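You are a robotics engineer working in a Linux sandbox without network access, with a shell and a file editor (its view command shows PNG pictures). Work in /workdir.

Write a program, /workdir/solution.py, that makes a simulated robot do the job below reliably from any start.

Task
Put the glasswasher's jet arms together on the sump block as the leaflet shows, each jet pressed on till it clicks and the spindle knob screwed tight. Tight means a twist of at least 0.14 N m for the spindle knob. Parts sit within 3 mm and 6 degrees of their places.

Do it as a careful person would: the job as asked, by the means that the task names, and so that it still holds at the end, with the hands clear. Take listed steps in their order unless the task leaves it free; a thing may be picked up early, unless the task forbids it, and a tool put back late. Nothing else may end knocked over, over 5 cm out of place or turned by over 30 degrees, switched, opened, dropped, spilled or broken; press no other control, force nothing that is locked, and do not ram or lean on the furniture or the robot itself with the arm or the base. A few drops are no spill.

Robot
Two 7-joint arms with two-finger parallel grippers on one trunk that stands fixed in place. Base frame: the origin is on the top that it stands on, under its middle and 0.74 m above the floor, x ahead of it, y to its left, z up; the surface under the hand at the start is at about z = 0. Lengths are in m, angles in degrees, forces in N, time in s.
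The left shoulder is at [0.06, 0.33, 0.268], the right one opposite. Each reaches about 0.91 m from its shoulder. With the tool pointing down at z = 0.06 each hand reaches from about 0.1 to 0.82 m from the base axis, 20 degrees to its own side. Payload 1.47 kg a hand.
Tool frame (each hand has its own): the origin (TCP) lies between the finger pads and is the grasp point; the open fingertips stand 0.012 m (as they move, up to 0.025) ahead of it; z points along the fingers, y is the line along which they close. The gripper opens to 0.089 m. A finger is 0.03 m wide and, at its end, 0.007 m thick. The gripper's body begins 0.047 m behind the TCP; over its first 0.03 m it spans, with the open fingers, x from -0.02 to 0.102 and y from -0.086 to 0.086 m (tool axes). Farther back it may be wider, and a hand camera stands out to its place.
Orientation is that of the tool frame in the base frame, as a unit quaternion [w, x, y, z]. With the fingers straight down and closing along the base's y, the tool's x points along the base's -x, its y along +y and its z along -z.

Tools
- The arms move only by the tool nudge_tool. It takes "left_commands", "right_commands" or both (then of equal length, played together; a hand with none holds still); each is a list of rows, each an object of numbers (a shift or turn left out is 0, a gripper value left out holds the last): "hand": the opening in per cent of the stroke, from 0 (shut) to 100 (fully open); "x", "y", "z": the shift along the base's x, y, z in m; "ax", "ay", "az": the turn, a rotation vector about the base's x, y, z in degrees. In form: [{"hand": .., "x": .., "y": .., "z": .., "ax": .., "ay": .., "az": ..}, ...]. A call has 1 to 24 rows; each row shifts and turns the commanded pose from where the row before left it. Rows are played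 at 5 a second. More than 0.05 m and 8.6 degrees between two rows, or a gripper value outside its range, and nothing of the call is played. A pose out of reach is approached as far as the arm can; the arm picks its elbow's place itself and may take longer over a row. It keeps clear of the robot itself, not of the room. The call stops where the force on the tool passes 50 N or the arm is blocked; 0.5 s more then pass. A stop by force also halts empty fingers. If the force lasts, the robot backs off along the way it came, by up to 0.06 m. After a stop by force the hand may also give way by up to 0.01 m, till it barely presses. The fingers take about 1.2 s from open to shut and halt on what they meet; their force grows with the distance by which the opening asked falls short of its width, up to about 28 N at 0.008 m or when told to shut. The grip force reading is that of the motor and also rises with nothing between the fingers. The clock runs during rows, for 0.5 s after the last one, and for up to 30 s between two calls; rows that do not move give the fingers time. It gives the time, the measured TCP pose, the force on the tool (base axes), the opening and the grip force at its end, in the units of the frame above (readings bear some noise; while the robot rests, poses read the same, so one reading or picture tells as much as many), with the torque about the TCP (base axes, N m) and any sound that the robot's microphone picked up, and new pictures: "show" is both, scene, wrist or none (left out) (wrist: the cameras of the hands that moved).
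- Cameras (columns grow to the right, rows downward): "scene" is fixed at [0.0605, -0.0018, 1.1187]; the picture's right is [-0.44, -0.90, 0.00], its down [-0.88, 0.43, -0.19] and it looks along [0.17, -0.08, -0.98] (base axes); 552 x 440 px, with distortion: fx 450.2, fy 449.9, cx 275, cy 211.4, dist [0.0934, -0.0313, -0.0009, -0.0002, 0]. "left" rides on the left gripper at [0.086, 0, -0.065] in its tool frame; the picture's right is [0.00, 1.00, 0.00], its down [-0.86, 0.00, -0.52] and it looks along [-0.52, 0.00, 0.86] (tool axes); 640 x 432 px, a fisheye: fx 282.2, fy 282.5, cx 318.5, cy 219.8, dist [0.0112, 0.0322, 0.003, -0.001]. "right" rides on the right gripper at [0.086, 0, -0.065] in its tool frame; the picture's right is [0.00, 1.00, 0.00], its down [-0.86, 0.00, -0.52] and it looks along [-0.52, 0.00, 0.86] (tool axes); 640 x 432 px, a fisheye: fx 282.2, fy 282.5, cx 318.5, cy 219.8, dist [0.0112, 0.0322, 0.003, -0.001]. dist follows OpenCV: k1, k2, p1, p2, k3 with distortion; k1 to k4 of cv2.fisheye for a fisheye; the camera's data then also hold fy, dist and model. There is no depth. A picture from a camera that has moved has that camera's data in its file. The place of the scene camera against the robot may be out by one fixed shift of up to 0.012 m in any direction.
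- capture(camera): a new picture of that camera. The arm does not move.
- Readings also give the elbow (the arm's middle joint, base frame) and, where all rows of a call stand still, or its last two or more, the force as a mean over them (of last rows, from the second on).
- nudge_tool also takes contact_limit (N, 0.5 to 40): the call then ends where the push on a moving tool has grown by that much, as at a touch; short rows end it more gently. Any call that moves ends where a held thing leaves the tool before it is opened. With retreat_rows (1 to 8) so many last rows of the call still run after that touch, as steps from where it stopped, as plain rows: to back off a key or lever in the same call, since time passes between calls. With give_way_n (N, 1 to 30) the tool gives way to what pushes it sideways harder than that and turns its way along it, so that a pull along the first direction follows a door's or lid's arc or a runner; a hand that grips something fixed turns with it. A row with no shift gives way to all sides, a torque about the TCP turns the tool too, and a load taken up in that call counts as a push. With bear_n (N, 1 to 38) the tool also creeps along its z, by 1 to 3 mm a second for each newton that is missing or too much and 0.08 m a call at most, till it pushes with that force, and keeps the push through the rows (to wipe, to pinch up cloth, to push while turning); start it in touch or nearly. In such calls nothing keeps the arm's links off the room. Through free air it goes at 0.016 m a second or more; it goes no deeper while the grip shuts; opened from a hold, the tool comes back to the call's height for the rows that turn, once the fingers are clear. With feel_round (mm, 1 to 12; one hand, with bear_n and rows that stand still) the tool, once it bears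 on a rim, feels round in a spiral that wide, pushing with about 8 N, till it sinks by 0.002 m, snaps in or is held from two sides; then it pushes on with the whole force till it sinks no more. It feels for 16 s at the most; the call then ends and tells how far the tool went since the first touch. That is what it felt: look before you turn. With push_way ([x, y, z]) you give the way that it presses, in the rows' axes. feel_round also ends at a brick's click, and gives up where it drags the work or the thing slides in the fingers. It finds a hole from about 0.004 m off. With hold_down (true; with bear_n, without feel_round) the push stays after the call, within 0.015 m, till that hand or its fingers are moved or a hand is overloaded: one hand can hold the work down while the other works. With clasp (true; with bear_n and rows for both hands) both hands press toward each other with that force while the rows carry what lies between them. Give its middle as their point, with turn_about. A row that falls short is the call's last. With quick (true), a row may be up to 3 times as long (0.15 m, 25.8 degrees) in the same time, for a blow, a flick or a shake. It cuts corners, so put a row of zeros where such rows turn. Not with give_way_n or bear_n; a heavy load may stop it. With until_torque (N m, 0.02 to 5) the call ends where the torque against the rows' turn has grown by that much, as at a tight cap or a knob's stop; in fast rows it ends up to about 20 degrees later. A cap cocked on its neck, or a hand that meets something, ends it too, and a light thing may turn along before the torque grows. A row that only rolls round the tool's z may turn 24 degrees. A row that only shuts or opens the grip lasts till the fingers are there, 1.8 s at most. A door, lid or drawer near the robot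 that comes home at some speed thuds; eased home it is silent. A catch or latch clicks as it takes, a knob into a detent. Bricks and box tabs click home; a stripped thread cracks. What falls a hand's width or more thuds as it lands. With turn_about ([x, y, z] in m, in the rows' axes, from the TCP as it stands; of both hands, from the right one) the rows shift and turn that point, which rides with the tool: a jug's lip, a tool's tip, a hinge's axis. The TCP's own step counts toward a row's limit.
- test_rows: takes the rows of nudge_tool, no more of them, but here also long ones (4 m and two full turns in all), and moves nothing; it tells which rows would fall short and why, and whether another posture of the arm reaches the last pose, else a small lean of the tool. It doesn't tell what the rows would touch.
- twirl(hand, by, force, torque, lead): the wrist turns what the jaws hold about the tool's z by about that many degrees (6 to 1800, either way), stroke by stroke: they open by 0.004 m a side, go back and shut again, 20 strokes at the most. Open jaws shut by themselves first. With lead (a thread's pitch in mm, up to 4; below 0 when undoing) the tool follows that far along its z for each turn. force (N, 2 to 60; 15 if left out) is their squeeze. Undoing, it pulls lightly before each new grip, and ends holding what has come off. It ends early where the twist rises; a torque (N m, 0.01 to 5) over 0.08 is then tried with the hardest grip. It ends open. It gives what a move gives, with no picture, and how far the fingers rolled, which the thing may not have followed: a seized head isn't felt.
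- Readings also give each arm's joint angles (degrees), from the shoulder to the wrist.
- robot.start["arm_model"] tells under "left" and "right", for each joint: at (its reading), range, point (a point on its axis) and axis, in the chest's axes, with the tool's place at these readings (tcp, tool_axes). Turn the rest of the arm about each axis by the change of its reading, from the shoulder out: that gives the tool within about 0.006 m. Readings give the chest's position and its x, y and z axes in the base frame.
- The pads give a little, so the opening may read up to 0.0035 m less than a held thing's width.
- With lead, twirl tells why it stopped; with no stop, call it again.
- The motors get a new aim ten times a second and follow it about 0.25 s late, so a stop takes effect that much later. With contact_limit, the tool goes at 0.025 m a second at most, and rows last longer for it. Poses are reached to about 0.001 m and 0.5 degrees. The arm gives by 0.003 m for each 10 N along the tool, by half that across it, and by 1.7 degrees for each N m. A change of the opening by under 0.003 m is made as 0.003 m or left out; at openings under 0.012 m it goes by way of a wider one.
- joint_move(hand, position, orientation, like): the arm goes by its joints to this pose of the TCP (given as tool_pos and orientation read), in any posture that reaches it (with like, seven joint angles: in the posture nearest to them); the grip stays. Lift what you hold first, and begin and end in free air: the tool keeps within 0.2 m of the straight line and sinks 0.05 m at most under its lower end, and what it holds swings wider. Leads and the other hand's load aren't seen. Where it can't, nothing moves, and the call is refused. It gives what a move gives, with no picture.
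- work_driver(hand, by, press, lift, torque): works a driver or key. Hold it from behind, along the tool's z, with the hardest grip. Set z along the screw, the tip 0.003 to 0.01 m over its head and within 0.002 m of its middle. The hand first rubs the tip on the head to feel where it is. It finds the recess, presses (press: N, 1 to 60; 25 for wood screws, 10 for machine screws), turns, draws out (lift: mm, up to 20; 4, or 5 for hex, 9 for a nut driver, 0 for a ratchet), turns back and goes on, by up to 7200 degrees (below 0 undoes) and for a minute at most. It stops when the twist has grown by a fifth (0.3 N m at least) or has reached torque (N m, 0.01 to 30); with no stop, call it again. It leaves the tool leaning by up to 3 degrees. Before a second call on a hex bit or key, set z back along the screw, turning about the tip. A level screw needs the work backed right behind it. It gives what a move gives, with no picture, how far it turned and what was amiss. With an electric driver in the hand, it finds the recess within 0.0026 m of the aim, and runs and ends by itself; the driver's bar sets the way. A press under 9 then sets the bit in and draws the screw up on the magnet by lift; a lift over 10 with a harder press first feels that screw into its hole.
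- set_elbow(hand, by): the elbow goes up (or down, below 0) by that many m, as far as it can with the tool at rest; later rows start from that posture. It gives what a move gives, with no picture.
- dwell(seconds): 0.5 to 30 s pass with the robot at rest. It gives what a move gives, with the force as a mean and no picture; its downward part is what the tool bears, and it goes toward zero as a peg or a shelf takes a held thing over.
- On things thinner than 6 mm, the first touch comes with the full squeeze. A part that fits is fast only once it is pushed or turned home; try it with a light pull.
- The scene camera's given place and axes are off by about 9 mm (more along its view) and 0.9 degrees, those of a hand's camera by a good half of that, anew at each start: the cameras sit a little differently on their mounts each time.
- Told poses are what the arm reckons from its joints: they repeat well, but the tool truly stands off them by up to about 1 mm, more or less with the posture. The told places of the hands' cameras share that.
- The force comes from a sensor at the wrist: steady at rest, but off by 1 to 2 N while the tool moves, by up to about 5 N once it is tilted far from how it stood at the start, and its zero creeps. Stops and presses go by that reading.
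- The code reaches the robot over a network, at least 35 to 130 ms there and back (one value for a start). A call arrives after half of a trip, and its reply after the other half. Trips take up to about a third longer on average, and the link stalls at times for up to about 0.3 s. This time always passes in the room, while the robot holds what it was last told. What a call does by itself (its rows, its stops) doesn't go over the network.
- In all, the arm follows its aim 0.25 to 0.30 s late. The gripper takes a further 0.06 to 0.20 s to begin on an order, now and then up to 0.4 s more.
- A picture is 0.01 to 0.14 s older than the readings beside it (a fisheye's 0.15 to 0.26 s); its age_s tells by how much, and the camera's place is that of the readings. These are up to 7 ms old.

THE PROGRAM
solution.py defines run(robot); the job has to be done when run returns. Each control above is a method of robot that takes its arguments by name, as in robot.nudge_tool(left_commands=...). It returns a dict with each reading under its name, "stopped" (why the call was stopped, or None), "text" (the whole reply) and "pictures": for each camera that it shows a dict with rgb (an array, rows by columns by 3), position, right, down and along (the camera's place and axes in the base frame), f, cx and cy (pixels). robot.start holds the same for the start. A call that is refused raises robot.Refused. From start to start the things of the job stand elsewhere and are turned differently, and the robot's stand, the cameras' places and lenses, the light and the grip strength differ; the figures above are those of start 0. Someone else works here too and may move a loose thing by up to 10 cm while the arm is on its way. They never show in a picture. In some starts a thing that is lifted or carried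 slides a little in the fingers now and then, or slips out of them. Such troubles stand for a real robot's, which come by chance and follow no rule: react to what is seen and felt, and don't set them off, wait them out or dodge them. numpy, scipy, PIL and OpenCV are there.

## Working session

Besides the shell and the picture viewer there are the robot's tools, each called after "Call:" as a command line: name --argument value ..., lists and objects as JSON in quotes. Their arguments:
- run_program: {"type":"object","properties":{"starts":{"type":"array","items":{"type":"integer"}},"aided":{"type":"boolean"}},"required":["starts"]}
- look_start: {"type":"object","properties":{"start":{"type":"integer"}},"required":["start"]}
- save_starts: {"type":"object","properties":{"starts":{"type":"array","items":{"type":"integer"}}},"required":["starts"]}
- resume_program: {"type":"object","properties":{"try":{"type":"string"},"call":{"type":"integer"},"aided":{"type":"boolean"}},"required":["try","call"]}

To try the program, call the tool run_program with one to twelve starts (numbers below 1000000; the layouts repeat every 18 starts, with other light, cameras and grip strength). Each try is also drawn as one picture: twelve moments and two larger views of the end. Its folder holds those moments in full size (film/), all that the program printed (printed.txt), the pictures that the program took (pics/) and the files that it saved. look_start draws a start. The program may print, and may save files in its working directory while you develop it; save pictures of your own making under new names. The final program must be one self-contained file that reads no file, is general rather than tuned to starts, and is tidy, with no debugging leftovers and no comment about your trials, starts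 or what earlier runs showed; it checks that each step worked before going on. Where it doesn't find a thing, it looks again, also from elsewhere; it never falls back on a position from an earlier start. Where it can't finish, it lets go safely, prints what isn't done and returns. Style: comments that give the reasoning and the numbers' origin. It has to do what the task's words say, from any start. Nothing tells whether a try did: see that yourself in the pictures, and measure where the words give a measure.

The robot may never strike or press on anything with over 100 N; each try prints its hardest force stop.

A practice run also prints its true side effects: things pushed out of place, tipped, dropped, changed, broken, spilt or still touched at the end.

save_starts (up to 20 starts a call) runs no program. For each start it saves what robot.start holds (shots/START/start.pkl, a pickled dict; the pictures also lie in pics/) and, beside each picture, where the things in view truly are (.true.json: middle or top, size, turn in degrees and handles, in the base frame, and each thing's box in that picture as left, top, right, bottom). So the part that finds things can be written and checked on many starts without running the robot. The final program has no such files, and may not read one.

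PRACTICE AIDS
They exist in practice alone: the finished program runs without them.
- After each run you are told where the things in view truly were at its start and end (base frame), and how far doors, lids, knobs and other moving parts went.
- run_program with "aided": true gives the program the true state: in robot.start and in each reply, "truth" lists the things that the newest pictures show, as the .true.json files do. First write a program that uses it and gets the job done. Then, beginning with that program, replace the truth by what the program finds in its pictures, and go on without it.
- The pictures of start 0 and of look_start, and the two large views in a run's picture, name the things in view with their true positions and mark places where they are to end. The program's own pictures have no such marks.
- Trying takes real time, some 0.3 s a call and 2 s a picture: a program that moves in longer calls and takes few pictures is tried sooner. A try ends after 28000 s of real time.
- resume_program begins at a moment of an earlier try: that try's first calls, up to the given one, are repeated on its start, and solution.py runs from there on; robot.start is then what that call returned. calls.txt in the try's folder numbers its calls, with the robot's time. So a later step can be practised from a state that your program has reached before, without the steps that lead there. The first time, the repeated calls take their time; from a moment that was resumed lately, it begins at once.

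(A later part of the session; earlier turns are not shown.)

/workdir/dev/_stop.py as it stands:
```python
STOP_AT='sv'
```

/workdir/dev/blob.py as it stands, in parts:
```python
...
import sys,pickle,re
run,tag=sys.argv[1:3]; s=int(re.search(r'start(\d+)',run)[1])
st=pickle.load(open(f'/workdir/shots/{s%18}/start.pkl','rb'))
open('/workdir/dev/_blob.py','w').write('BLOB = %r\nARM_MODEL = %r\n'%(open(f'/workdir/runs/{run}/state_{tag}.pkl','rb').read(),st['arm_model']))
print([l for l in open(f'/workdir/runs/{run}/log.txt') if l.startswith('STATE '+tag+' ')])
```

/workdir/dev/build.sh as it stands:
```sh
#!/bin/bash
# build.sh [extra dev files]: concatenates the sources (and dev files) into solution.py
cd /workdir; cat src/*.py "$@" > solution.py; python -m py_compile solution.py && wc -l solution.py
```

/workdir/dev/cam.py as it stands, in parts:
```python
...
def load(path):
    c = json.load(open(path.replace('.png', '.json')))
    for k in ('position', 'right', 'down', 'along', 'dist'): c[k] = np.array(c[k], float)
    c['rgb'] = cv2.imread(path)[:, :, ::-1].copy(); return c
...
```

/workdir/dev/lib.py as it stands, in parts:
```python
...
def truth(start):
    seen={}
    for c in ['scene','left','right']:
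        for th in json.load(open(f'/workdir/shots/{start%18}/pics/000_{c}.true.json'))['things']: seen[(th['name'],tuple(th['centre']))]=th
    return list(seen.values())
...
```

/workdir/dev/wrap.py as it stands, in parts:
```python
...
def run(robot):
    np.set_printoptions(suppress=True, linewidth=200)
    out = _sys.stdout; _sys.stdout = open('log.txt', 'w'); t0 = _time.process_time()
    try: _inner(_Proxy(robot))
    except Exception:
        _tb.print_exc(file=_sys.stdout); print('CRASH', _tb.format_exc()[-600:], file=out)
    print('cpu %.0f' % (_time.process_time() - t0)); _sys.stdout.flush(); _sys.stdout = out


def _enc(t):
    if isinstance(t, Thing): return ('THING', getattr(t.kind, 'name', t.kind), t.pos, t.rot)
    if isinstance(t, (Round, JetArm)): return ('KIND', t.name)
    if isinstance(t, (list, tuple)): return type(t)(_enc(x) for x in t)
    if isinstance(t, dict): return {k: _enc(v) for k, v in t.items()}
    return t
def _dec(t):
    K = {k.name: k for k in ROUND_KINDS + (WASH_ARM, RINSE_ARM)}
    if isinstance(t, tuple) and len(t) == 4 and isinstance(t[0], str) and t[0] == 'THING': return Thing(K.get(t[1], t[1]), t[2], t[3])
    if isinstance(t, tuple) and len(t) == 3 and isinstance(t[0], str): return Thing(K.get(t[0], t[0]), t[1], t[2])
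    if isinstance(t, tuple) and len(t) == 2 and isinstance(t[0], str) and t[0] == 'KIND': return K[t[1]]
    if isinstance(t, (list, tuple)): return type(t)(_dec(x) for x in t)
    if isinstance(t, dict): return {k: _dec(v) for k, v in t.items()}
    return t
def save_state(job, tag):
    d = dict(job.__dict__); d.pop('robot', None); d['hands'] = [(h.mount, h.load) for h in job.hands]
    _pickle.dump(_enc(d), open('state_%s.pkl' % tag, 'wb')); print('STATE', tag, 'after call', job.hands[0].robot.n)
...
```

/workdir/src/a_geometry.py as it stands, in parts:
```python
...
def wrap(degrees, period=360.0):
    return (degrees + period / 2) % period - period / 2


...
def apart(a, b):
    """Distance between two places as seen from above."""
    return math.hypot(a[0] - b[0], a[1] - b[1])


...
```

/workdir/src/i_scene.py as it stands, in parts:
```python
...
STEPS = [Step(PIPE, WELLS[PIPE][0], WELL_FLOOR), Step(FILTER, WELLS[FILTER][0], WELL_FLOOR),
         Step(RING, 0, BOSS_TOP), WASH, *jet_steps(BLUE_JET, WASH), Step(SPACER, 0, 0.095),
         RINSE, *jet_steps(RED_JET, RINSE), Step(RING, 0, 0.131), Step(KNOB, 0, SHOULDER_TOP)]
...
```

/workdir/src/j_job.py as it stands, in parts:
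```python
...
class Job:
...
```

Call:
run_program --starts '[36,37,38,39,40,41,42,43,44]' --aided true

```text
start 36: the program ran to its end; ended at 53 s after 38 calls; force stops 0; side effects: none; picture: runs/013_start36/film.png
truly, at the start (base frame, m): filter middle [0.221, -0.498, 0.025], turned -133.0 degrees; overflow pipe middle [0.207, -0.087, 0.026], turned 68.0 degrees; slip ring middle [0.463, 0.136, 0.005], turned -168.0 degrees; slip ring middle [0.152, -0.084, 0.005], turned -115.0 degrees; wash arm middle [0.399, 0.279, 0.014], turned -90.0 degrees; spacer middle [0.434, -0.355, 0.011], turned 149.0 degrees; rinse arm middle [0.302, 0.332, 0.011], turned -96.0 degrees; blue jet middle [0.442, -0.17, 0.009], turned 25.0 degrees; blue jet middle [0.378, 0.032, 0.009], turned 113.0 degrees; blue jet middle [0.294, 0.139, 0.009], turned 133.0 degrees; blue jet middle [0.229, 0.207, 0.009], turned 94.0 degrees; blue jet middle [0.064, -0.085, 0.009], turned -17.0 degrees; blue jet middle [0.587, 0.217, 0.009], turned 114.0 degrees; red jet middle [0.419, -0.102, 0.009], turned 79.0 degrees; red jet middle [0.224, -0.387, 0.009], turned -75.0 degrees; spindle knob middle [0.154, -0.204, 0.008], turned 27.0 degrees
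truly, at the end (base frame, m): filter middle [0.221, -0.498, 0.025], turned -133.0 degrees; overflow pipe middle [0.207, -0.087, 0.026], turned 68.0 degrees; slip ring middle [0.463, 0.136, 0.005], turned -168.0 degrees; slip ring middle [0.152, -0.084, 0.005], turned -115.0 degrees; wash arm middle [0.399, 0.279, 0.014], turned -90.0 degrees; spacer middle [0.434, -0.355, 0.011], turned 149.0 degrees; rinse arm middle [0.302, 0.332, 0.011], turned -96.0 degrees; blue jet middle [0.442, -0.17, 0.009], turned 25.0 degrees; blue jet middle [0.378, 0.032, 0.009], turned 113.0 degrees; blue jet middle [0.294, 0.139, 0.009], turned 133.0 degrees; blue jet middle [0.229, 0.207, 0.009], turned 94.0 degrees; blue jet middle [0.064, -0.085, 0.009], turned -17.0 degrees; blue jet middle [0.587, 0.217, 0.009], turned 114.0 degrees; red jet middle [0.419, -0.102, 0.009], turned 79.0 degrees; red jet middle [0.224, -0.387, 0.009], turned -75.0 degrees; spindle knob middle [0.154, -0.204, 0.008], turned 27.0 degrees
CRASH  (most recent call last):
  File "solution.py", line 1609, in run
    try: _inner(_Proxy(robot))
         ~~~~~~^^^^^^^^^^^^^^^
  File "solution.py", line 1569, in run
    Job(robot).carry_out()
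    ~~~~~~~~~~~~~~~~~~~~^^
  File "solution.py", line 1562, in carry_out
    self.survey()
    ~~~~~~~~~~~^^
  File "solution.py", line 1673, in g
    if after: after(self, *a)
              ~~~~~^^^^^^^^^^
  File "solution.py", line 1680, in _surveyed
    if globals().get('STOP_AT') == 'sv': raise SystemError('stop')
                                         ^^^^^^^^^^^^^^^^^^^^^^^^^
SystemError: stop

start 37: the program ran to its end; ended at 53 s after 38 calls; force stops 0; side effects: none; picture: runs/013_start37/film.png
truly, at the start (base frame, m): filter middle [0.405, -0.444, 0.025], turned 139.0 degrees; overflow pipe middle [0.293, -0.37, 0.026], turned -96.0 degrees; slip ring middle [0.364, -0.02, 0.005], turned -92.0 degrees; slip ring middle [0.424, 0.053, 0.005], turned 126.0 degrees; wash arm middle [0.459, 0.344, 0.014], turned -94.0 degrees; spacer middle [0.242, -0.317, 0.011], turned -22.0 degrees; rinse arm middle [0.33, 0.27, 0.011], turned -101.0 degrees; blue jet middle [0.176, 0.026, 0.009], turned -111.0 degrees; blue jet middle [0.424, -0.06, 0.009], turned 112.0 degrees; blue jet middle [0.217, -0.22, 0.009], turned -116.0 degrees; blue jet middle [0.209, 0.176, 0.009], turned -24.0 degrees; blue jet middle [0.135, 0.277, 0.009], turned -73.0 degrees; blue jet middle [0.083, -0.139, 0.009], turned -125.0 degrees; red jet middle [0.418, -0.158, 0.009], turned -58.0 degrees; red jet middle [0.128, -0.18, 0.009], turned 155.0 degrees; spindle knob middle [0.174, -0.44, 0.008], turned -131.0 degrees
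truly, at the end (base frame, m): filter middle [0.405, -0.444, 0.025], turned 139.0 degrees; overflow pipe middle [0.293, -0.37, 0.026], turned -96.0 degrees; slip ring middle [0.364, -0.02, 0.005], turned -92.0 degrees; slip ring middle [0.424, 0.053, 0.005], turned 126.0 degrees; wash arm middle [0.459, 0.344, 0.014], turned -94.0 degrees; spacer middle [0.242, -0.317, 0.011], turned -22.0 degrees; rinse arm middle [0.33, 0.27, 0.011], turned -101.0 degrees; blue jet middle [0.176, 0.026, 0.009], turned -111.0 degrees; blue jet middle [0.424, -0.06, 0.009], turned 112.0 degrees; blue jet middle [0.217, -0.22, 0.009], turned -116.0 degrees; blue jet middle [0.209, 0.176, 0.009], turned -24.0 degrees; blue jet middle [0.135, 0.277, 0.009], turned -73.0 degrees; blue jet middle [0.083, -0.139, 0.009], turned -125.0 degrees; red jet middle [0.418, -0.158, 0.009], turned -58.0 degrees; red jet middle [0.128, -0.18, 0.009], turned 155.0 degrees; spindle knob middle [0.174, -0.44, 0.008], turned -131.0 degrees
CRASH  (most recent call last):
  File "solution.py", line 1609, in run
    try: _inner(_Proxy(robot))
         ~~~~~~^^^^^^^^^^^^^^^
  File "solution.py", line 1569, in run
    Job(robot).carry_out()
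    ~~~~~~~~~~~~~~~~~~~~^^
  File "solution.py", line 1562, in carry_out
    self.survey()
    ~~~~~~~~~~~^^
  File "solution.py", line 1673, in g
    if after: after(self, *a)
              ~~~~~^^^^^^^^^^
  File "solution.py", line 1680, in _surveyed
    if globals().get('STOP_AT') == 'sv': raise SystemError('stop')
                                         ^^^^^^^^^^^^^^^^^^^^^^^^^
SystemError: stop

start 38: the program ran to its end; ended at 55 s after 38 calls; force stops 0; side effects: none; picture: runs/013_start38/film.png
truly, at the start (base frame, m): filter middle [0.215, -0.342, 0.025], turned 130.0 degrees; overflow pipe middle [0.419, -0.435, 0.026], turned 52.0 degrees; slip ring middle [0.161, 0.205, 0.005], turned 75.0 degrees; slip ring middle [0.098, -0.064, 0.005], turned -2.0 degrees; wash arm middle [0.56, 0.297, 0.014], turned 64.0 degrees; spacer middle [0.368, -0.372, 0.011], turned -35.0 degrees; rinse arm middle [0.368, 0.315, 0.011], turned 65.0 degrees; blue jet middle [0.296, -0.017, 0.009], turned -155.0 degrees; blue jet middle [0.187, -0.155, 0.009], turned 30.0 degrees; blue jet middle [0.365, 0.062, 0.009], turned -13.0 degrees; blue jet middle [0.219, -0.016, 0.009], turned -44.0 degrees; blue jet middle [0.327, 0.164, 0.009], turned 95.0 degrees; blue jet middle [0.441, -0.204, 0.009], turned -33.0 degrees; red jet middle [0.221, -0.409, 0.009], turned 154.0 degrees; red jet middle [0.192, -0.108, 0.009], turned -36.0 degrees; spindle knob middle [0.328, -0.424, 0.008], turned -15.0 degrees
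truly, at the end (base frame, m): filter middle [0.215, -0.342, 0.025], turned 130.0 degrees; overflow pipe middle [0.419, -0.435, 0.026], turned 52.0 degrees; slip ring middle [0.161, 0.205, 0.005], turned 75.0 degrees; slip ring middle [0.098, -0.064, 0.005], turned -2.0 degrees; wash arm middle [0.56, 0.297, 0.014], turned 64.0 degrees; spacer middle [0.368, -0.372, 0.011], turned -35.0 degrees; rinse arm middle [0.368, 0.315, 0.011], turned 65.0 degrees; blue jet middle [0.296, -0.017, 0.009], turned -155.0 degrees; blue jet middle [0.187, -0.155, 0.009], turned 30.0 degrees; blue jet middle [0.365, 0.062, 0.009], turned -13.0 degrees; blue jet middle [0.219, -0.016, 0.009], turned -44.0 degrees; blue jet middle [0.327, 0.164, 0.009], turned 95.0 degrees; blue jet middle [0.441, -0.204, 0.009], turned -33.0 degrees; red jet middle [0.221, -0.409, 0.009], turned 154.0 degrees; red jet middle [0.192, -0.108, 0.009], turned -36.0 degrees; spindle knob middle [0.328, -0.424, 0.008], turned -15.0 degrees
CRASH  (most recent call last):
  File "solution.py", line 1609, in run
    try: _inner(_Proxy(robot))
         ~~~~~~^^^^^^^^^^^^^^^
  File "solution.py", line 1569, in run
    Job(robot).carry_out()
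    ~~~~~~~~~~~~~~~~~~~~^^
  File "solution.py", line 1562, in carry_out
    self.survey()
    ~~~~~~~~~~~^^
  File "solution.py", line 1673, in g
    if after: after(self, *a)
              ~~~~~^^^^^^^^^^
  File "solution.py", line 1680, in _surveyed
    if globals().get('STOP_AT') == 'sv': raise SystemError('stop')
                                         ^^^^^^^^^^^^^^^^^^^^^^^^^
SystemError: stop

start 39: the program ran to its end; ended at 53 s after 38 calls; force stops 0; side effects: none; picture: runs/013_start39/film.png
truly, at the start (base frame, m): filter middle [0.273, -0.347, 0.025], turned 36.0 degrees; overflow pipe middle [0.426, -0.184, 0.026], turned 178.0 degrees; slip ring middle [0.289, 0.123, 0.005], turned 45.0 degrees; slip ring middle [0.259, 0.248, 0.005], turned -16.0 degrees; wash arm middle [0.47, 0.264, 0.014], turned -115.0 degrees; spacer middle [0.396, -0.359, 0.011], turned 140.0 degrees; rinse arm middle [0.351, 0.246, 0.011], turned -91.0 degrees; blue jet middle [0.378, 0.048, 0.009], turned -155.0 degrees; blue jet middle [0.128, -0.006, 0.009], turned -165.0 degrees; blue jet middle [0.165, -0.138, 0.009], turned -117.0 degrees; blue jet middle [0.218, -0.249, 0.009], turned -29.0 degrees; blue jet middle [0.106, 0.14, 0.009], turned 26.0 degrees; blue jet middle [0.219, -0.009, 0.009], turned 75.0 degrees; red jet middle [0.122, -0.064, 0.009], turned -109.0 degrees; red jet middle [0.343, -0.415, 0.009], turned 112.0 degrees; spindle knob middle [0.291, -0.532, 0.008], turned -66.0 degrees
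truly, at the end (base frame, m): filter middle [0.273, -0.347, 0.025], turned 36.0 degrees; overflow pipe middle [0.426, -0.184, 0.026], turned 178.0 degrees; slip ring middle [0.289, 0.123, 0.005], turned 45.0 degrees; slip ring middle [0.259, 0.248, 0.005], turned -16.0 degrees; wash arm middle [0.47, 0.264, 0.014], turned -115.0 degrees; spacer middle [0.396, -0.359, 0.011], turned 140.0 degrees; rinse arm middle [0.351, 0.246, 0.011], turned -91.0 degrees; blue jet middle [0.378, 0.048, 0.009], turned -155.0 degrees; blue jet middle [0.128, -0.006, 0.009], turned -165.0 degrees; blue jet middle [0.165, -0.138, 0.009], turned -117.0 degrees; blue jet middle [0.218, -0.249, 0.009], turned -29.0 degrees; blue jet middle [0.106, 0.14, 0.009], turned 26.0 degrees; blue jet middle [0.219, -0.009, 0.009], turned 75.0 degrees; red jet middle [0.122, -0.064, 0.009], turned -109.0 degrees; red jet middle [0.343, -0.415, 0.009], turned 112.0 degrees; spindle knob middle [0.291, -0.532, 0.008], turned -66.0 degrees
CRASH  (most recent call last):
  File "solution.py", line 1609, in run
    try: _inner(_Proxy(robot))
         ~~~~~~^^^^^^^^^^^^^^^
  File "solution.py", line 1569, in run
    Job(robot).carry_out()
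    ~~~~~~~~~~~~~~~~~~~~^^
  File "solution.py", line 1562, in carry_out
    self.survey()
    ~~~~~~~~~~~^^
  File "solution.py", line 1673, in g
    if after: after(self, *a)
              ~~~~~^^^^^^^^^^
  File "solution.py", line 1680, in _surveyed
    if globals().get('STOP_AT') == 'sv': raise SystemError('stop')
                                         ^^^^^^^^^^^^^^^^^^^^^^^^^
SystemError: stop

start 40: the program ran to its end; ended at 55 s after 38 calls; force stops 0; side effects: none; picture: runs/013_start40/film.png
truly, at the start (base frame, m): filter middle [0.439, -0.162, 0.025], turned -172.0 degrees; overflow pipe middle [0.3, -0.074, 0.026], turned 4.0 degrees; slip ring middle [0.33, -0.004, 0.005], turned -155.0 degrees; slip ring middle [0.213, 0.005, 0.005], turned -6.0 degrees; wash arm middle [0.439, 0.212, 0.014], turned -90.0 degrees; spacer middle [0.223, -0.407, 0.011], turned 171.0 degrees; rinse arm middle [0.258, 0.288, 0.011], turned 72.0 degrees; blue jet middle [0.379, 0.029, 0.009], turned 64.0 degrees; blue jet middle [0.362, -0.054, 0.009], turned 14.0 degrees; blue jet middle [0.129, -0.116, 0.009], turned -35.0 degrees; blue jet middle [0.35, 0.149, 0.009], turned -4.0 degrees; blue jet middle [0.412, -0.083, 0.009], turned -15.0 degrees; blue jet middle [0.207, -0.248, 0.009], turned -121.0 degrees; red jet middle [0.206, -0.475, 0.009], turned 67.0 degrees; red jet middle [0.361, -0.521, 0.009], turned 160.0 degrees; spindle knob middle [0.162, -0.26, 0.008], turned -105.0 degrees
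truly, at the end (base frame, m): filter middle [0.439, -0.162, 0.025], turned -172.0 degrees; overflow pipe middle [0.3, -0.074, 0.026], turned 4.0 degrees; slip ring middle [0.33, -0.004, 0.005], turned -155.0 degrees; slip ring middle [0.213, 0.005, 0.005], turned -6.0 degrees; wash arm middle [0.439, 0.212, 0.014], turned -90.0 degrees; spacer middle [0.223, -0.407, 0.011], turned 171.0 degrees; rinse arm middle [0.258, 0.288, 0.011], turned 72.0 degrees; blue jet middle [0.379, 0.029, 0.009], turned 64.0 degrees; blue jet middle [0.362, -0.054, 0.009], turned 14.0 degrees; blue jet middle [0.129, -0.116, 0.009], turned -35.0 degrees; blue jet middle [0.35, 0.149, 0.009], turned -4.0 degrees; blue jet middle [0.412, -0.083, 0.009], turned -15.0 degrees; blue jet middle [0.207, -0.248, 0.009], turned -121.0 degrees; red jet middle [0.206, -0.475, 0.009], turned 67.0 degrees; red jet middle [0.361, -0.521, 0.009], turned 160.0 degrees; spindle knob middle [0.162, -0.26, 0.008], turned -105.0 degrees
CRASH  (most recent call last):
  File "solution.py", line 1609, in run
    try: _inner(_Proxy(robot))
         ~~~~~~^^^^^^^^^^^^^^^
  File "solution.py", line 1569, in run
    Job(robot).carry_out()
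    ~~~~~~~~~~~~~~~~~~~~^^
  File "solution.py", line 1562, in carry_out
    self.survey()
    ~~~~~~~~~~~^^
  File "solution.py", line 1673, in g
    if after: after(self, *a)
              ~~~~~^^^^^^^^^^
  File "solution.py", line 1680, in _surveyed
    if globals().get('STOP_AT') == 'sv': raise SystemError('stop')
                                         ^^^^^^^^^^^^^^^^^^^^^^^^^
SystemError: stop

start 41: the program ran to its end; ended at 54 s after 38 calls; force stops 0; side effects: none; picture: runs/013_start41/film.png
truly, at the start (base frame, m): filter middle [0.175, -0.205, 0.025], turned -1.0 degrees; overflow pipe middle [0.339, -0.383, 0.026], turned -179.0 degrees; slip ring middle [0.297, 0.041, 0.005], turned -166.0 degrees; slip ring middle [0.108, 0.117, 0.005], turned -111.0 degrees; wash arm middle [0.399, 0.268, 0.014], turned -91.0 degrees; spacer middle [0.426, -0.265, 0.011], turned -7.0 degrees; rinse arm middle [0.307, 0.306, 0.011], turned -73.0 degrees; blue jet middle [0.147, -0.026, 0.009], turned 56.0 degrees; blue jet middle [0.49, 0.27, 0.009], turned -147.0 degrees; blue jet middle [0.234, -0.146, 0.009], turned 88.0 degrees; blue jet middle [0.423, -0.098, 0.009], turned 2.0 degrees; blue jet middle [0.2, -0.087, 0.009], turned -116.0 degrees; blue jet middle [0.359, 0.073, 0.009], turned 170.0 degrees; red jet middle [0.49, -0.454, 0.009], turned -46.0 degrees; red jet middle [0.121, -0.165, 0.009], turned -107.0 degrees; spindle knob middle [0.194, -0.404, 0.008], turned -95.0 degrees
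truly, at the end (base frame, m): filter middle [0.175, -0.205, 0.025], turned -1.0 degrees; overflow pipe middle [0.339, -0.383, 0.026], turned -179.0 degrees; slip ring middle [0.297, 0.041, 0.005], turned -166.0 degrees; slip ring middle [0.108, 0.117, 0.005], turned -111.0 degrees; wash arm middle [0.399, 0.268, 0.014], turned -91.0 degrees; spacer middle [0.426, -0.265, 0.011], turned -7.0 degrees; rinse arm middle [0.307, 0.306, 0.011], turned -73.0 degrees; blue jet middle [0.147, -0.026, 0.009], turned 56.0 degrees; blue jet middle [0.49, 0.27, 0.009], turned -147.0 degrees; blue jet middle [0.234, -0.146, 0.009], turned 88.0 degrees; blue jet middle [0.423, -0.098, 0.009], turned 2.0 degrees; blue jet middle [0.2, -0.087, 0.009], turned -116.0 degrees; blue jet middle [0.359, 0.073, 0.009], turned 170.0 degrees; red jet middle [0.49, -0.454, 0.009], turned -46.0 degrees; red jet middle [0.121, -0.165, 0.009], turned -107.0 degrees; spindle knob middle [0.194, -0.404, 0.008], turned -95.0 degrees
CRASH  (most recent call last):
  File "solution.py", line 1609, in run
    try: _inner(_Proxy(robot))
         ~~~~~~^^^^^^^^^^^^^^^
  File "solution.py", line 1569, in run
    Job(robot).carry_out()
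    ~~~~~~~~~~~~~~~~~~~~^^
  File "solution.py", line 1562, in carry_out
    self.survey()
    ~~~~~~~~~~~^^
  File "solution.py", line 1673, in g
    if after: after(self, *a)
              ~~~~~^^^^^^^^^^
  File "solution.py", line 1680, in _surveyed
    if globals().get('STOP_AT') == 'sv': raise SystemError('stop')
                                         ^^^^^^^^^^^^^^^^^^^^^^^^^
SystemError: stop

start 42: the program ran to its end; ended at 54 s after 38 calls; force stops 0; side effects: none; picture: runs/013_start42/film.png
truly, at the start (base frame, m): filter middle [0.53, -0.538, 0.025], turned -137.0 degrees; overflow pipe middle [0.217, -0.581, 0.026], turned -107.0 degrees; slip ring middle [0.277, 0.034, 0.005], turned 43.0 degrees; slip ring middle [0.212, 0.154, 0.005], turned 19.0 degrees; wash arm middle [0.42, 0.312, 0.014], turned 79.0 degrees; spacer middle [0.303, -0.378, 0.011], turned 36.0 degrees; rinse arm middle [0.336, 0.248, 0.011], turned -91.0 degrees; blue jet middle [0.443, -0.188, 0.009], turned -161.0 degrees; blue jet middle [0.45, 0.056, 0.009], turned -10.0 degrees; blue jet middle [0.229, -0.027, 0.009], turned -7.0 degrees; blue jet middle [0.174, -0.07, 0.009], turned -142.0 degrees; blue jet middle [0.442, -0.059, 0.009], turned 135.0 degrees; blue jet middle [0.159, 0.065, 0.009], turned 164.0 degrees; red jet middle [0.431, -0.348, 0.009], turned -77.0 degrees; red jet middle [0.125, -0.266, 0.009], turned -145.0 degrees; spindle knob middle [0.522, -0.438, 0.008], turned 125.0 degrees
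truly, at the end (base frame, m): filter middle [0.53, -0.538, 0.025], turned -137.0 degrees; overflow pipe middle [0.217, -0.581, 0.026], turned -107.0 degrees; slip ring middle [0.277, 0.034, 0.005], turned 43.0 degrees; slip ring middle [0.212, 0.154, 0.005], turned 19.0 degrees; wash arm middle [0.42, 0.312, 0.014], turned 79.0 degrees; spacer middle [0.303, -0.378, 0.011], turned 36.0 degrees; rinse arm middle [0.336, 0.248, 0.011], turned -91.0 degrees; blue jet middle [0.443, -0.188, 0.009], turned -161.0 degrees; blue jet middle [0.45, 0.056, 0.009], turned -10.0 degrees; blue jet middle [0.229, -0.027, 0.009], turned -7.0 degrees; blue jet middle [0.174, -0.07, 0.009], turned -142.0 degrees; blue jet middle [0.442, -0.059, 0.009], turned 135.0 degrees; blue jet middle [0.159, 0.065, 0.009], turned 164.0 degrees; red jet middle [0.431, -0.348, 0.009], turned -77.0 degrees; red jet middle [0.125, -0.266, 0.009], turned -145.0 degrees; spindle knob middle [0.522, -0.438, 0.008], turned 125.0 degrees
CRASH  (most recent call last):
  File "solution.py", line 1609, in run
    try: _inner(_Proxy(robot))
         ~~~~~~^^^^^^^^^^^^^^^
  File "solution.py", line 1569, in run
    Job(robot).carry_out()
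    ~~~~~~~~~~~~~~~~~~~~^^
  File "solution.py", line 1562, in carry_out
    self.survey()
    ~~~~~~~~~~~^^
  File "solution.py", line 1673, in g
    if after: after(self, *a)
              ~~~~~^^^^^^^^^^
  File "solution.py", line 1680, in _surveyed
    if globals().get('STOP_AT') == 'sv': raise SystemError('stop')
                                         ^^^^^^^^^^^^^^^^^^^^^^^^^
SystemError: stop

start 43: the program ran to its end; ended at 57 s after 38 calls; force stops 0; side effects: none; picture: runs/013_start43/film.png
truly, at the start (base frame, m): filter middle [0.352, -0.478, 0.025], turned -101.0 degrees; overflow pipe middle [0.18, -0.236, 0.026], turned -118.0 degrees; slip ring middle [0.495, 0.308, 0.005], turned 54.0 degrees; slip ring middle [0.122, -0.137, 0.005], turned -172.0 degrees; wash arm middle [0.409, 0.28, 0.014], turned -82.0 degrees; spacer middle [0.379, -0.353, 0.011], turned 44.0 degrees; rinse arm middle [0.314, 0.28, 0.011], turned -83.0 degrees; blue jet middle [0.11, 0.125, 0.009], turned 131.0 degrees; blue jet middle [0.172, 0.121, 0.009], turned 129.0 degrees; blue jet middle [0.214, -0.023, 0.009], turned 75.0 degrees; blue jet middle [0.089, -0.046, 0.009], turned -125.0 degrees; blue jet middle [0.265, -0.014, 0.009], turned 66.0 degrees; blue jet middle [0.38, 0.072, 0.009], turned 155.0 degrees; red jet middle [0.188, -0.088, 0.009], turned 41.0 degrees; red jet middle [0.422, -0.209, 0.009], turned -31.0 degrees; spindle knob middle [0.444, -0.281, 0.008], turned 3.0 degrees
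truly, at the end (base frame, m): filter middle [0.352, -0.478, 0.025], turned -101.0 degrees; overflow pipe middle [0.18, -0.236, 0.026], turned -118.0 degrees; slip ring middle [0.495, 0.308, 0.005], turned 54.0 degrees; slip ring middle [0.122, -0.137, 0.005], turned -172.0 degrees; wash arm middle [0.409, 0.28, 0.014], turned -82.0 degrees; spacer middle [0.379, -0.353, 0.011], turned 44.0 degrees; rinse arm middle [0.314, 0.28, 0.011], turned -83.0 degrees; blue jet middle [0.11, 0.125, 0.009], turned 131.0 degrees; blue jet middle [0.172, 0.121, 0.009], turned 129.0 degrees; blue jet middle [0.214, -0.023, 0.009], turned 75.0 degrees; blue jet middle [0.089, -0.046, 0.009], turned -125.0 degrees; blue jet middle [0.265, -0.014, 0.009], turned 66.0 degrees; blue jet middle [0.38, 0.072, 0.009], turned 155.0 degrees; red jet middle [0.188, -0.088, 0.009], turned 41.0 degrees; red jet middle [0.422, -0.209, 0.009], turned -31.0 degrees; spindle knob middle [0.444, -0.281, 0.008], turned 3.0 degrees
CRASH  (most recent call last):
  File "solution.py", line 1609, in run
    try: _inner(_Proxy(robot))
         ~~~~~~^^^^^^^^^^^^^^^
  File "solution.py", line 1569, in run
    Job(robot).carry_out()
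    ~~~~~~~~~~~~~~~~~~~~^^
  File "solution.py", line 1562, in carry_out
    self.survey()
    ~~~~~~~~~~~^^
  File "solution.py", line 1673, in g
    if after: after(self, *a)
              ~~~~~^^^^^^^^^^
  File "solution.py", line 1680, in _surveyed
    if globals().get('STOP_AT') == 'sv': raise SystemError('stop')
                                         ^^^^^^^^^^^^^^^^^^^^^^^^^
SystemError: stop

start 44: the program ran to its end; ended at 52 s after 38 calls; force stops 0; side effects: none; picture: runs/013_start44/film.png
truly, at the start (base frame, m): filter middle [0.39, -0.383, 0.025], turned 60.0 degrees; overflow pipe middle [0.304, -0.361, 0.026], turned -154.0 degrees; slip ring middle [0.259, 0.234, 0.005], turned 123.0 degrees; slip ring middle [0.355, 0.115, 0.005], turned 8.0 degrees; wash arm middle [0.559, 0.322, 0.014], turned 28.0 degrees; spacer middle [0.117, -0.407, 0.011], turned 76.0 degrees; rinse arm middle [0.352, 0.289, 0.011], turned -90.0 degrees; blue jet middle [0.182, -0.321, 0.009], turned -144.0 degrees; blue jet middle [0.183, -0.133, 0.009], turned 40.0 degrees; blue jet middle [0.041, -0.079, 0.009], turned -115.0 degrees; blue jet middle [0.427, -0.118, 0.009], turned -81.0 degrees; blue jet middle [0.284, 0.345, 0.009], turned 106.0 degrees; blue jet middle [0.344, -0.007, 0.009], turned -152.0 degrees; red jet middle [0.289, -0.413, 0.009], turned 94.0 degrees; red jet middle [0.318, -0.317, 0.009], turned 24.0 degrees; spindle knob middle [0.286, -0.488, 0.008], turned 26.0 degrees
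truly, at the end (base frame, m): filter middle [0.39, -0.383, 0.025], turned 60.0 degrees; overflow pipe middle [0.304, -0.361, 0.026], turned -154.0 degrees; slip ring middle [0.259, 0.234, 0.005], turned 123.0 degrees; slip ring middle [0.355, 0.115, 0.005], turned 8.0 degrees; wash arm middle [0.559, 0.322, 0.014], turned 28.0 degrees; spacer middle [0.117, -0.407, 0.011], turned 76.0 degrees; rinse arm middle [0.352, 0.289, 0.011], turned -90.0 degrees; blue jet middle [0.182, -0.321, 0.009], turned -144.0 degrees; blue jet middle [0.183, -0.133, 0.009], turned 40.0 degrees; blue jet middle [0.041, -0.079, 0.009], turned -115.0 degrees; blue jet middle [0.427, -0.118, 0.009], turned -81.0 degrees; blue jet middle [0.284, 0.345, 0.009], turned 106.0 degrees; blue jet middle [0.344, -0.007, 0.009], turned -152.0 degrees; red jet middle [0.289, -0.413, 0.009], turned 94.0 degrees; red jet middle [0.318, -0.317, 0.009], turned 24.0 degrees; spindle knob middle [0.286, -0.488, 0.008], turned 26.0 degrees
CRASH  (most recent call last):
  File "solution.py", line 1609, in run
    try: _inner(_Proxy(robot))
         ~~~~~~^^^^^^^^^^^^^^^
  File "solution.py", line 1569, in run
    Job(robot).carry_out()
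    ~~~~~~~~~~~~~~~~~~~~^^
  File "solution.py", line 1562, in carry_out
    self.survey()
    ~~~~~~~~~~~^^
  File "solution.py", line 1673, in g
    if after: after(self, *a)
              ~~~~~^^^^^^^^^^
  File "solution.py", line 1680, in _surveyed
    if globals().get('STOP_AT') == 'sv': raise SystemError('stop')
                                         ^^^^^^^^^^^^^^^^^^^^^^^^^
SystemError: stop
```

```bash
cd /workdir; python - <<'E'
s=open('dev/wrap.py').read()
s=s.replace("    except Exception:\n","    except SystemError: pass\n    except Exception:\n").replace("_tb.format_exc()[-600:]","_tb.format_exc()[-250:]")
open('dev/wrap.py','w').write(s)
E
cat > dev/st.py <<'E'
exec(open('/workdir/dev/lib.py').read())
src=open('/workdir/dev/wrap.py').read(); import pickle as _pickle
exec(src[src.index('def _enc'):src.index('def save_state')])
class R: pass
def scene_of(run,tag='sv'):
    s=int(re.search(r'start(\d+)',run)[1]); r=R(); r.start=pickle.load(open(f'/workdir/shots/{s%18}/start.pkl','rb'))
    job=Job(r); d=_dec(pickle.load(open(f'/workdir/runs/{run}/state_{tag}.pkl','rb'))); sc=job.scene
    for h,(m,l) in zip(job.hands,d.pop('hands')): h.mount,h.load=m,l
    sc.done=[STEPS[i] for i in d.pop('done')]; sc.turned={STEPS[i]:v for i,v in d.pop('turned').items()}; d['fixed']=d['fixed'].astype(float); sc.__dict__.update(d)
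    return job,s
np.set_printoptions(suppress=True,linewidth=200)
E
cat > dev/t_sv.py <<'E'
exec(open('/workdir/dev/st.py').read())
for run in sys.argv[1:]:
    run=run.split('/')[-1]; job,s=scene_of(run); sc=job.scene; T=truth(s); errs=[]
    for p in sc.loose:
        c=[t for t in T if t['name']==p.kind.name]
        errs.append(min((apart(t['centre'],p.pos) for t in c),default=9)*1e3)
    F=sc.fixed; W=F[(F[:,3]==0)&(F[:,2]>0.6)]
    print(run,s%18,'n',len(sc.loose),'err',np.sort(errs)[-3:].round(1),'blk',sc.block.pos[:2].round(4),round(sc.block.yaw,1),'lf',sc.leaflet.pos[:2].round(2),round(sc.leaflet.yaw),'walls',W[:,0].max().round(2),W[:,1].min().round(2),W[:,1].max().round(2),[l.split()[-1] for l in open(f'runs/{run}/log.txt') if l.startswith(('CAL','cpu'))])
E
python dev/t_sv.py runs/013_*; dev/build.sh dev/wrap.py dev/wrap2.py dev/_stop.py
```

```text
013_start36 0 n 16 err [4.3 5.7 6.5] blk [ 0.3262 -0.1679] -90.2 lf [ 0.5  -0.17] -3 walls 0.74 -0.74 0.64 ['0.94', '0.97', '11']
013_start37 1 n 16 err [  2.2   2.4 122.9] blk [ 0.3254 -0.1674] -90.0 lf [ 0.49 -0.14] 4 walls 0.74 -0.74 0.64 ['0.92', '0.98', '12']
013_start38 2 n 16 err [3.2 3.4 3.6] blk [ 0.3258 -0.1682] -90.2 lf [ 0.51 -0.2 ] 0 walls 0.74 -0.74 0.64 ['0.97', '0.98', '11']
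013_start39 3 n 16 err [3.1 3.5 3.9] blk [ 0.3264 -0.1667] -90.1 lf [ 0.5  -0.16] 0 walls 0.74 -0.74 0.64 ['0.95', '0.99', '11']
013_start40 4 n 16 err [2.8 3.  3.9] blk [ 0.3234 -0.2167] -89.9 lf [ 0.5  -0.12] -3 walls 0.75 -0.8 0.59 ['0.97', '0.98', '11']
013_start41 5 n 16 err [1.9 2.  2.8] blk [ 0.3254 -0.1671] -89.9 lf [ 0.49 -0.05] 0 walls 0.75 -0.75 0.64 ['0.99', '0.98', '12']
013_start42 6 n 16 err [3.  3.  4.3] blk [ 0.3261 -0.2179] -90.1 lf [ 0.5  -0.13] 0 walls 0.74 -0.79 0.59 ['0.95', '0.98', '11']
013_start43 7 n 16 err [2.3 2.8 3.2] blk [ 0.3257 -0.1674] -90.0 lf [ 0.49 -0.05] 0 walls 0.74 -0.74 0.64 ['0.98', '0.97', '12']
013_start44 8 n 16 err [1.3 1.8 1.8] blk [ 0.3249 -0.1673] -90.0 lf [ 0.47 -0.09] 0 walls 0.75 -0.75 0.64 ['0.97', '0.9', '12']
1695 solution.py
```

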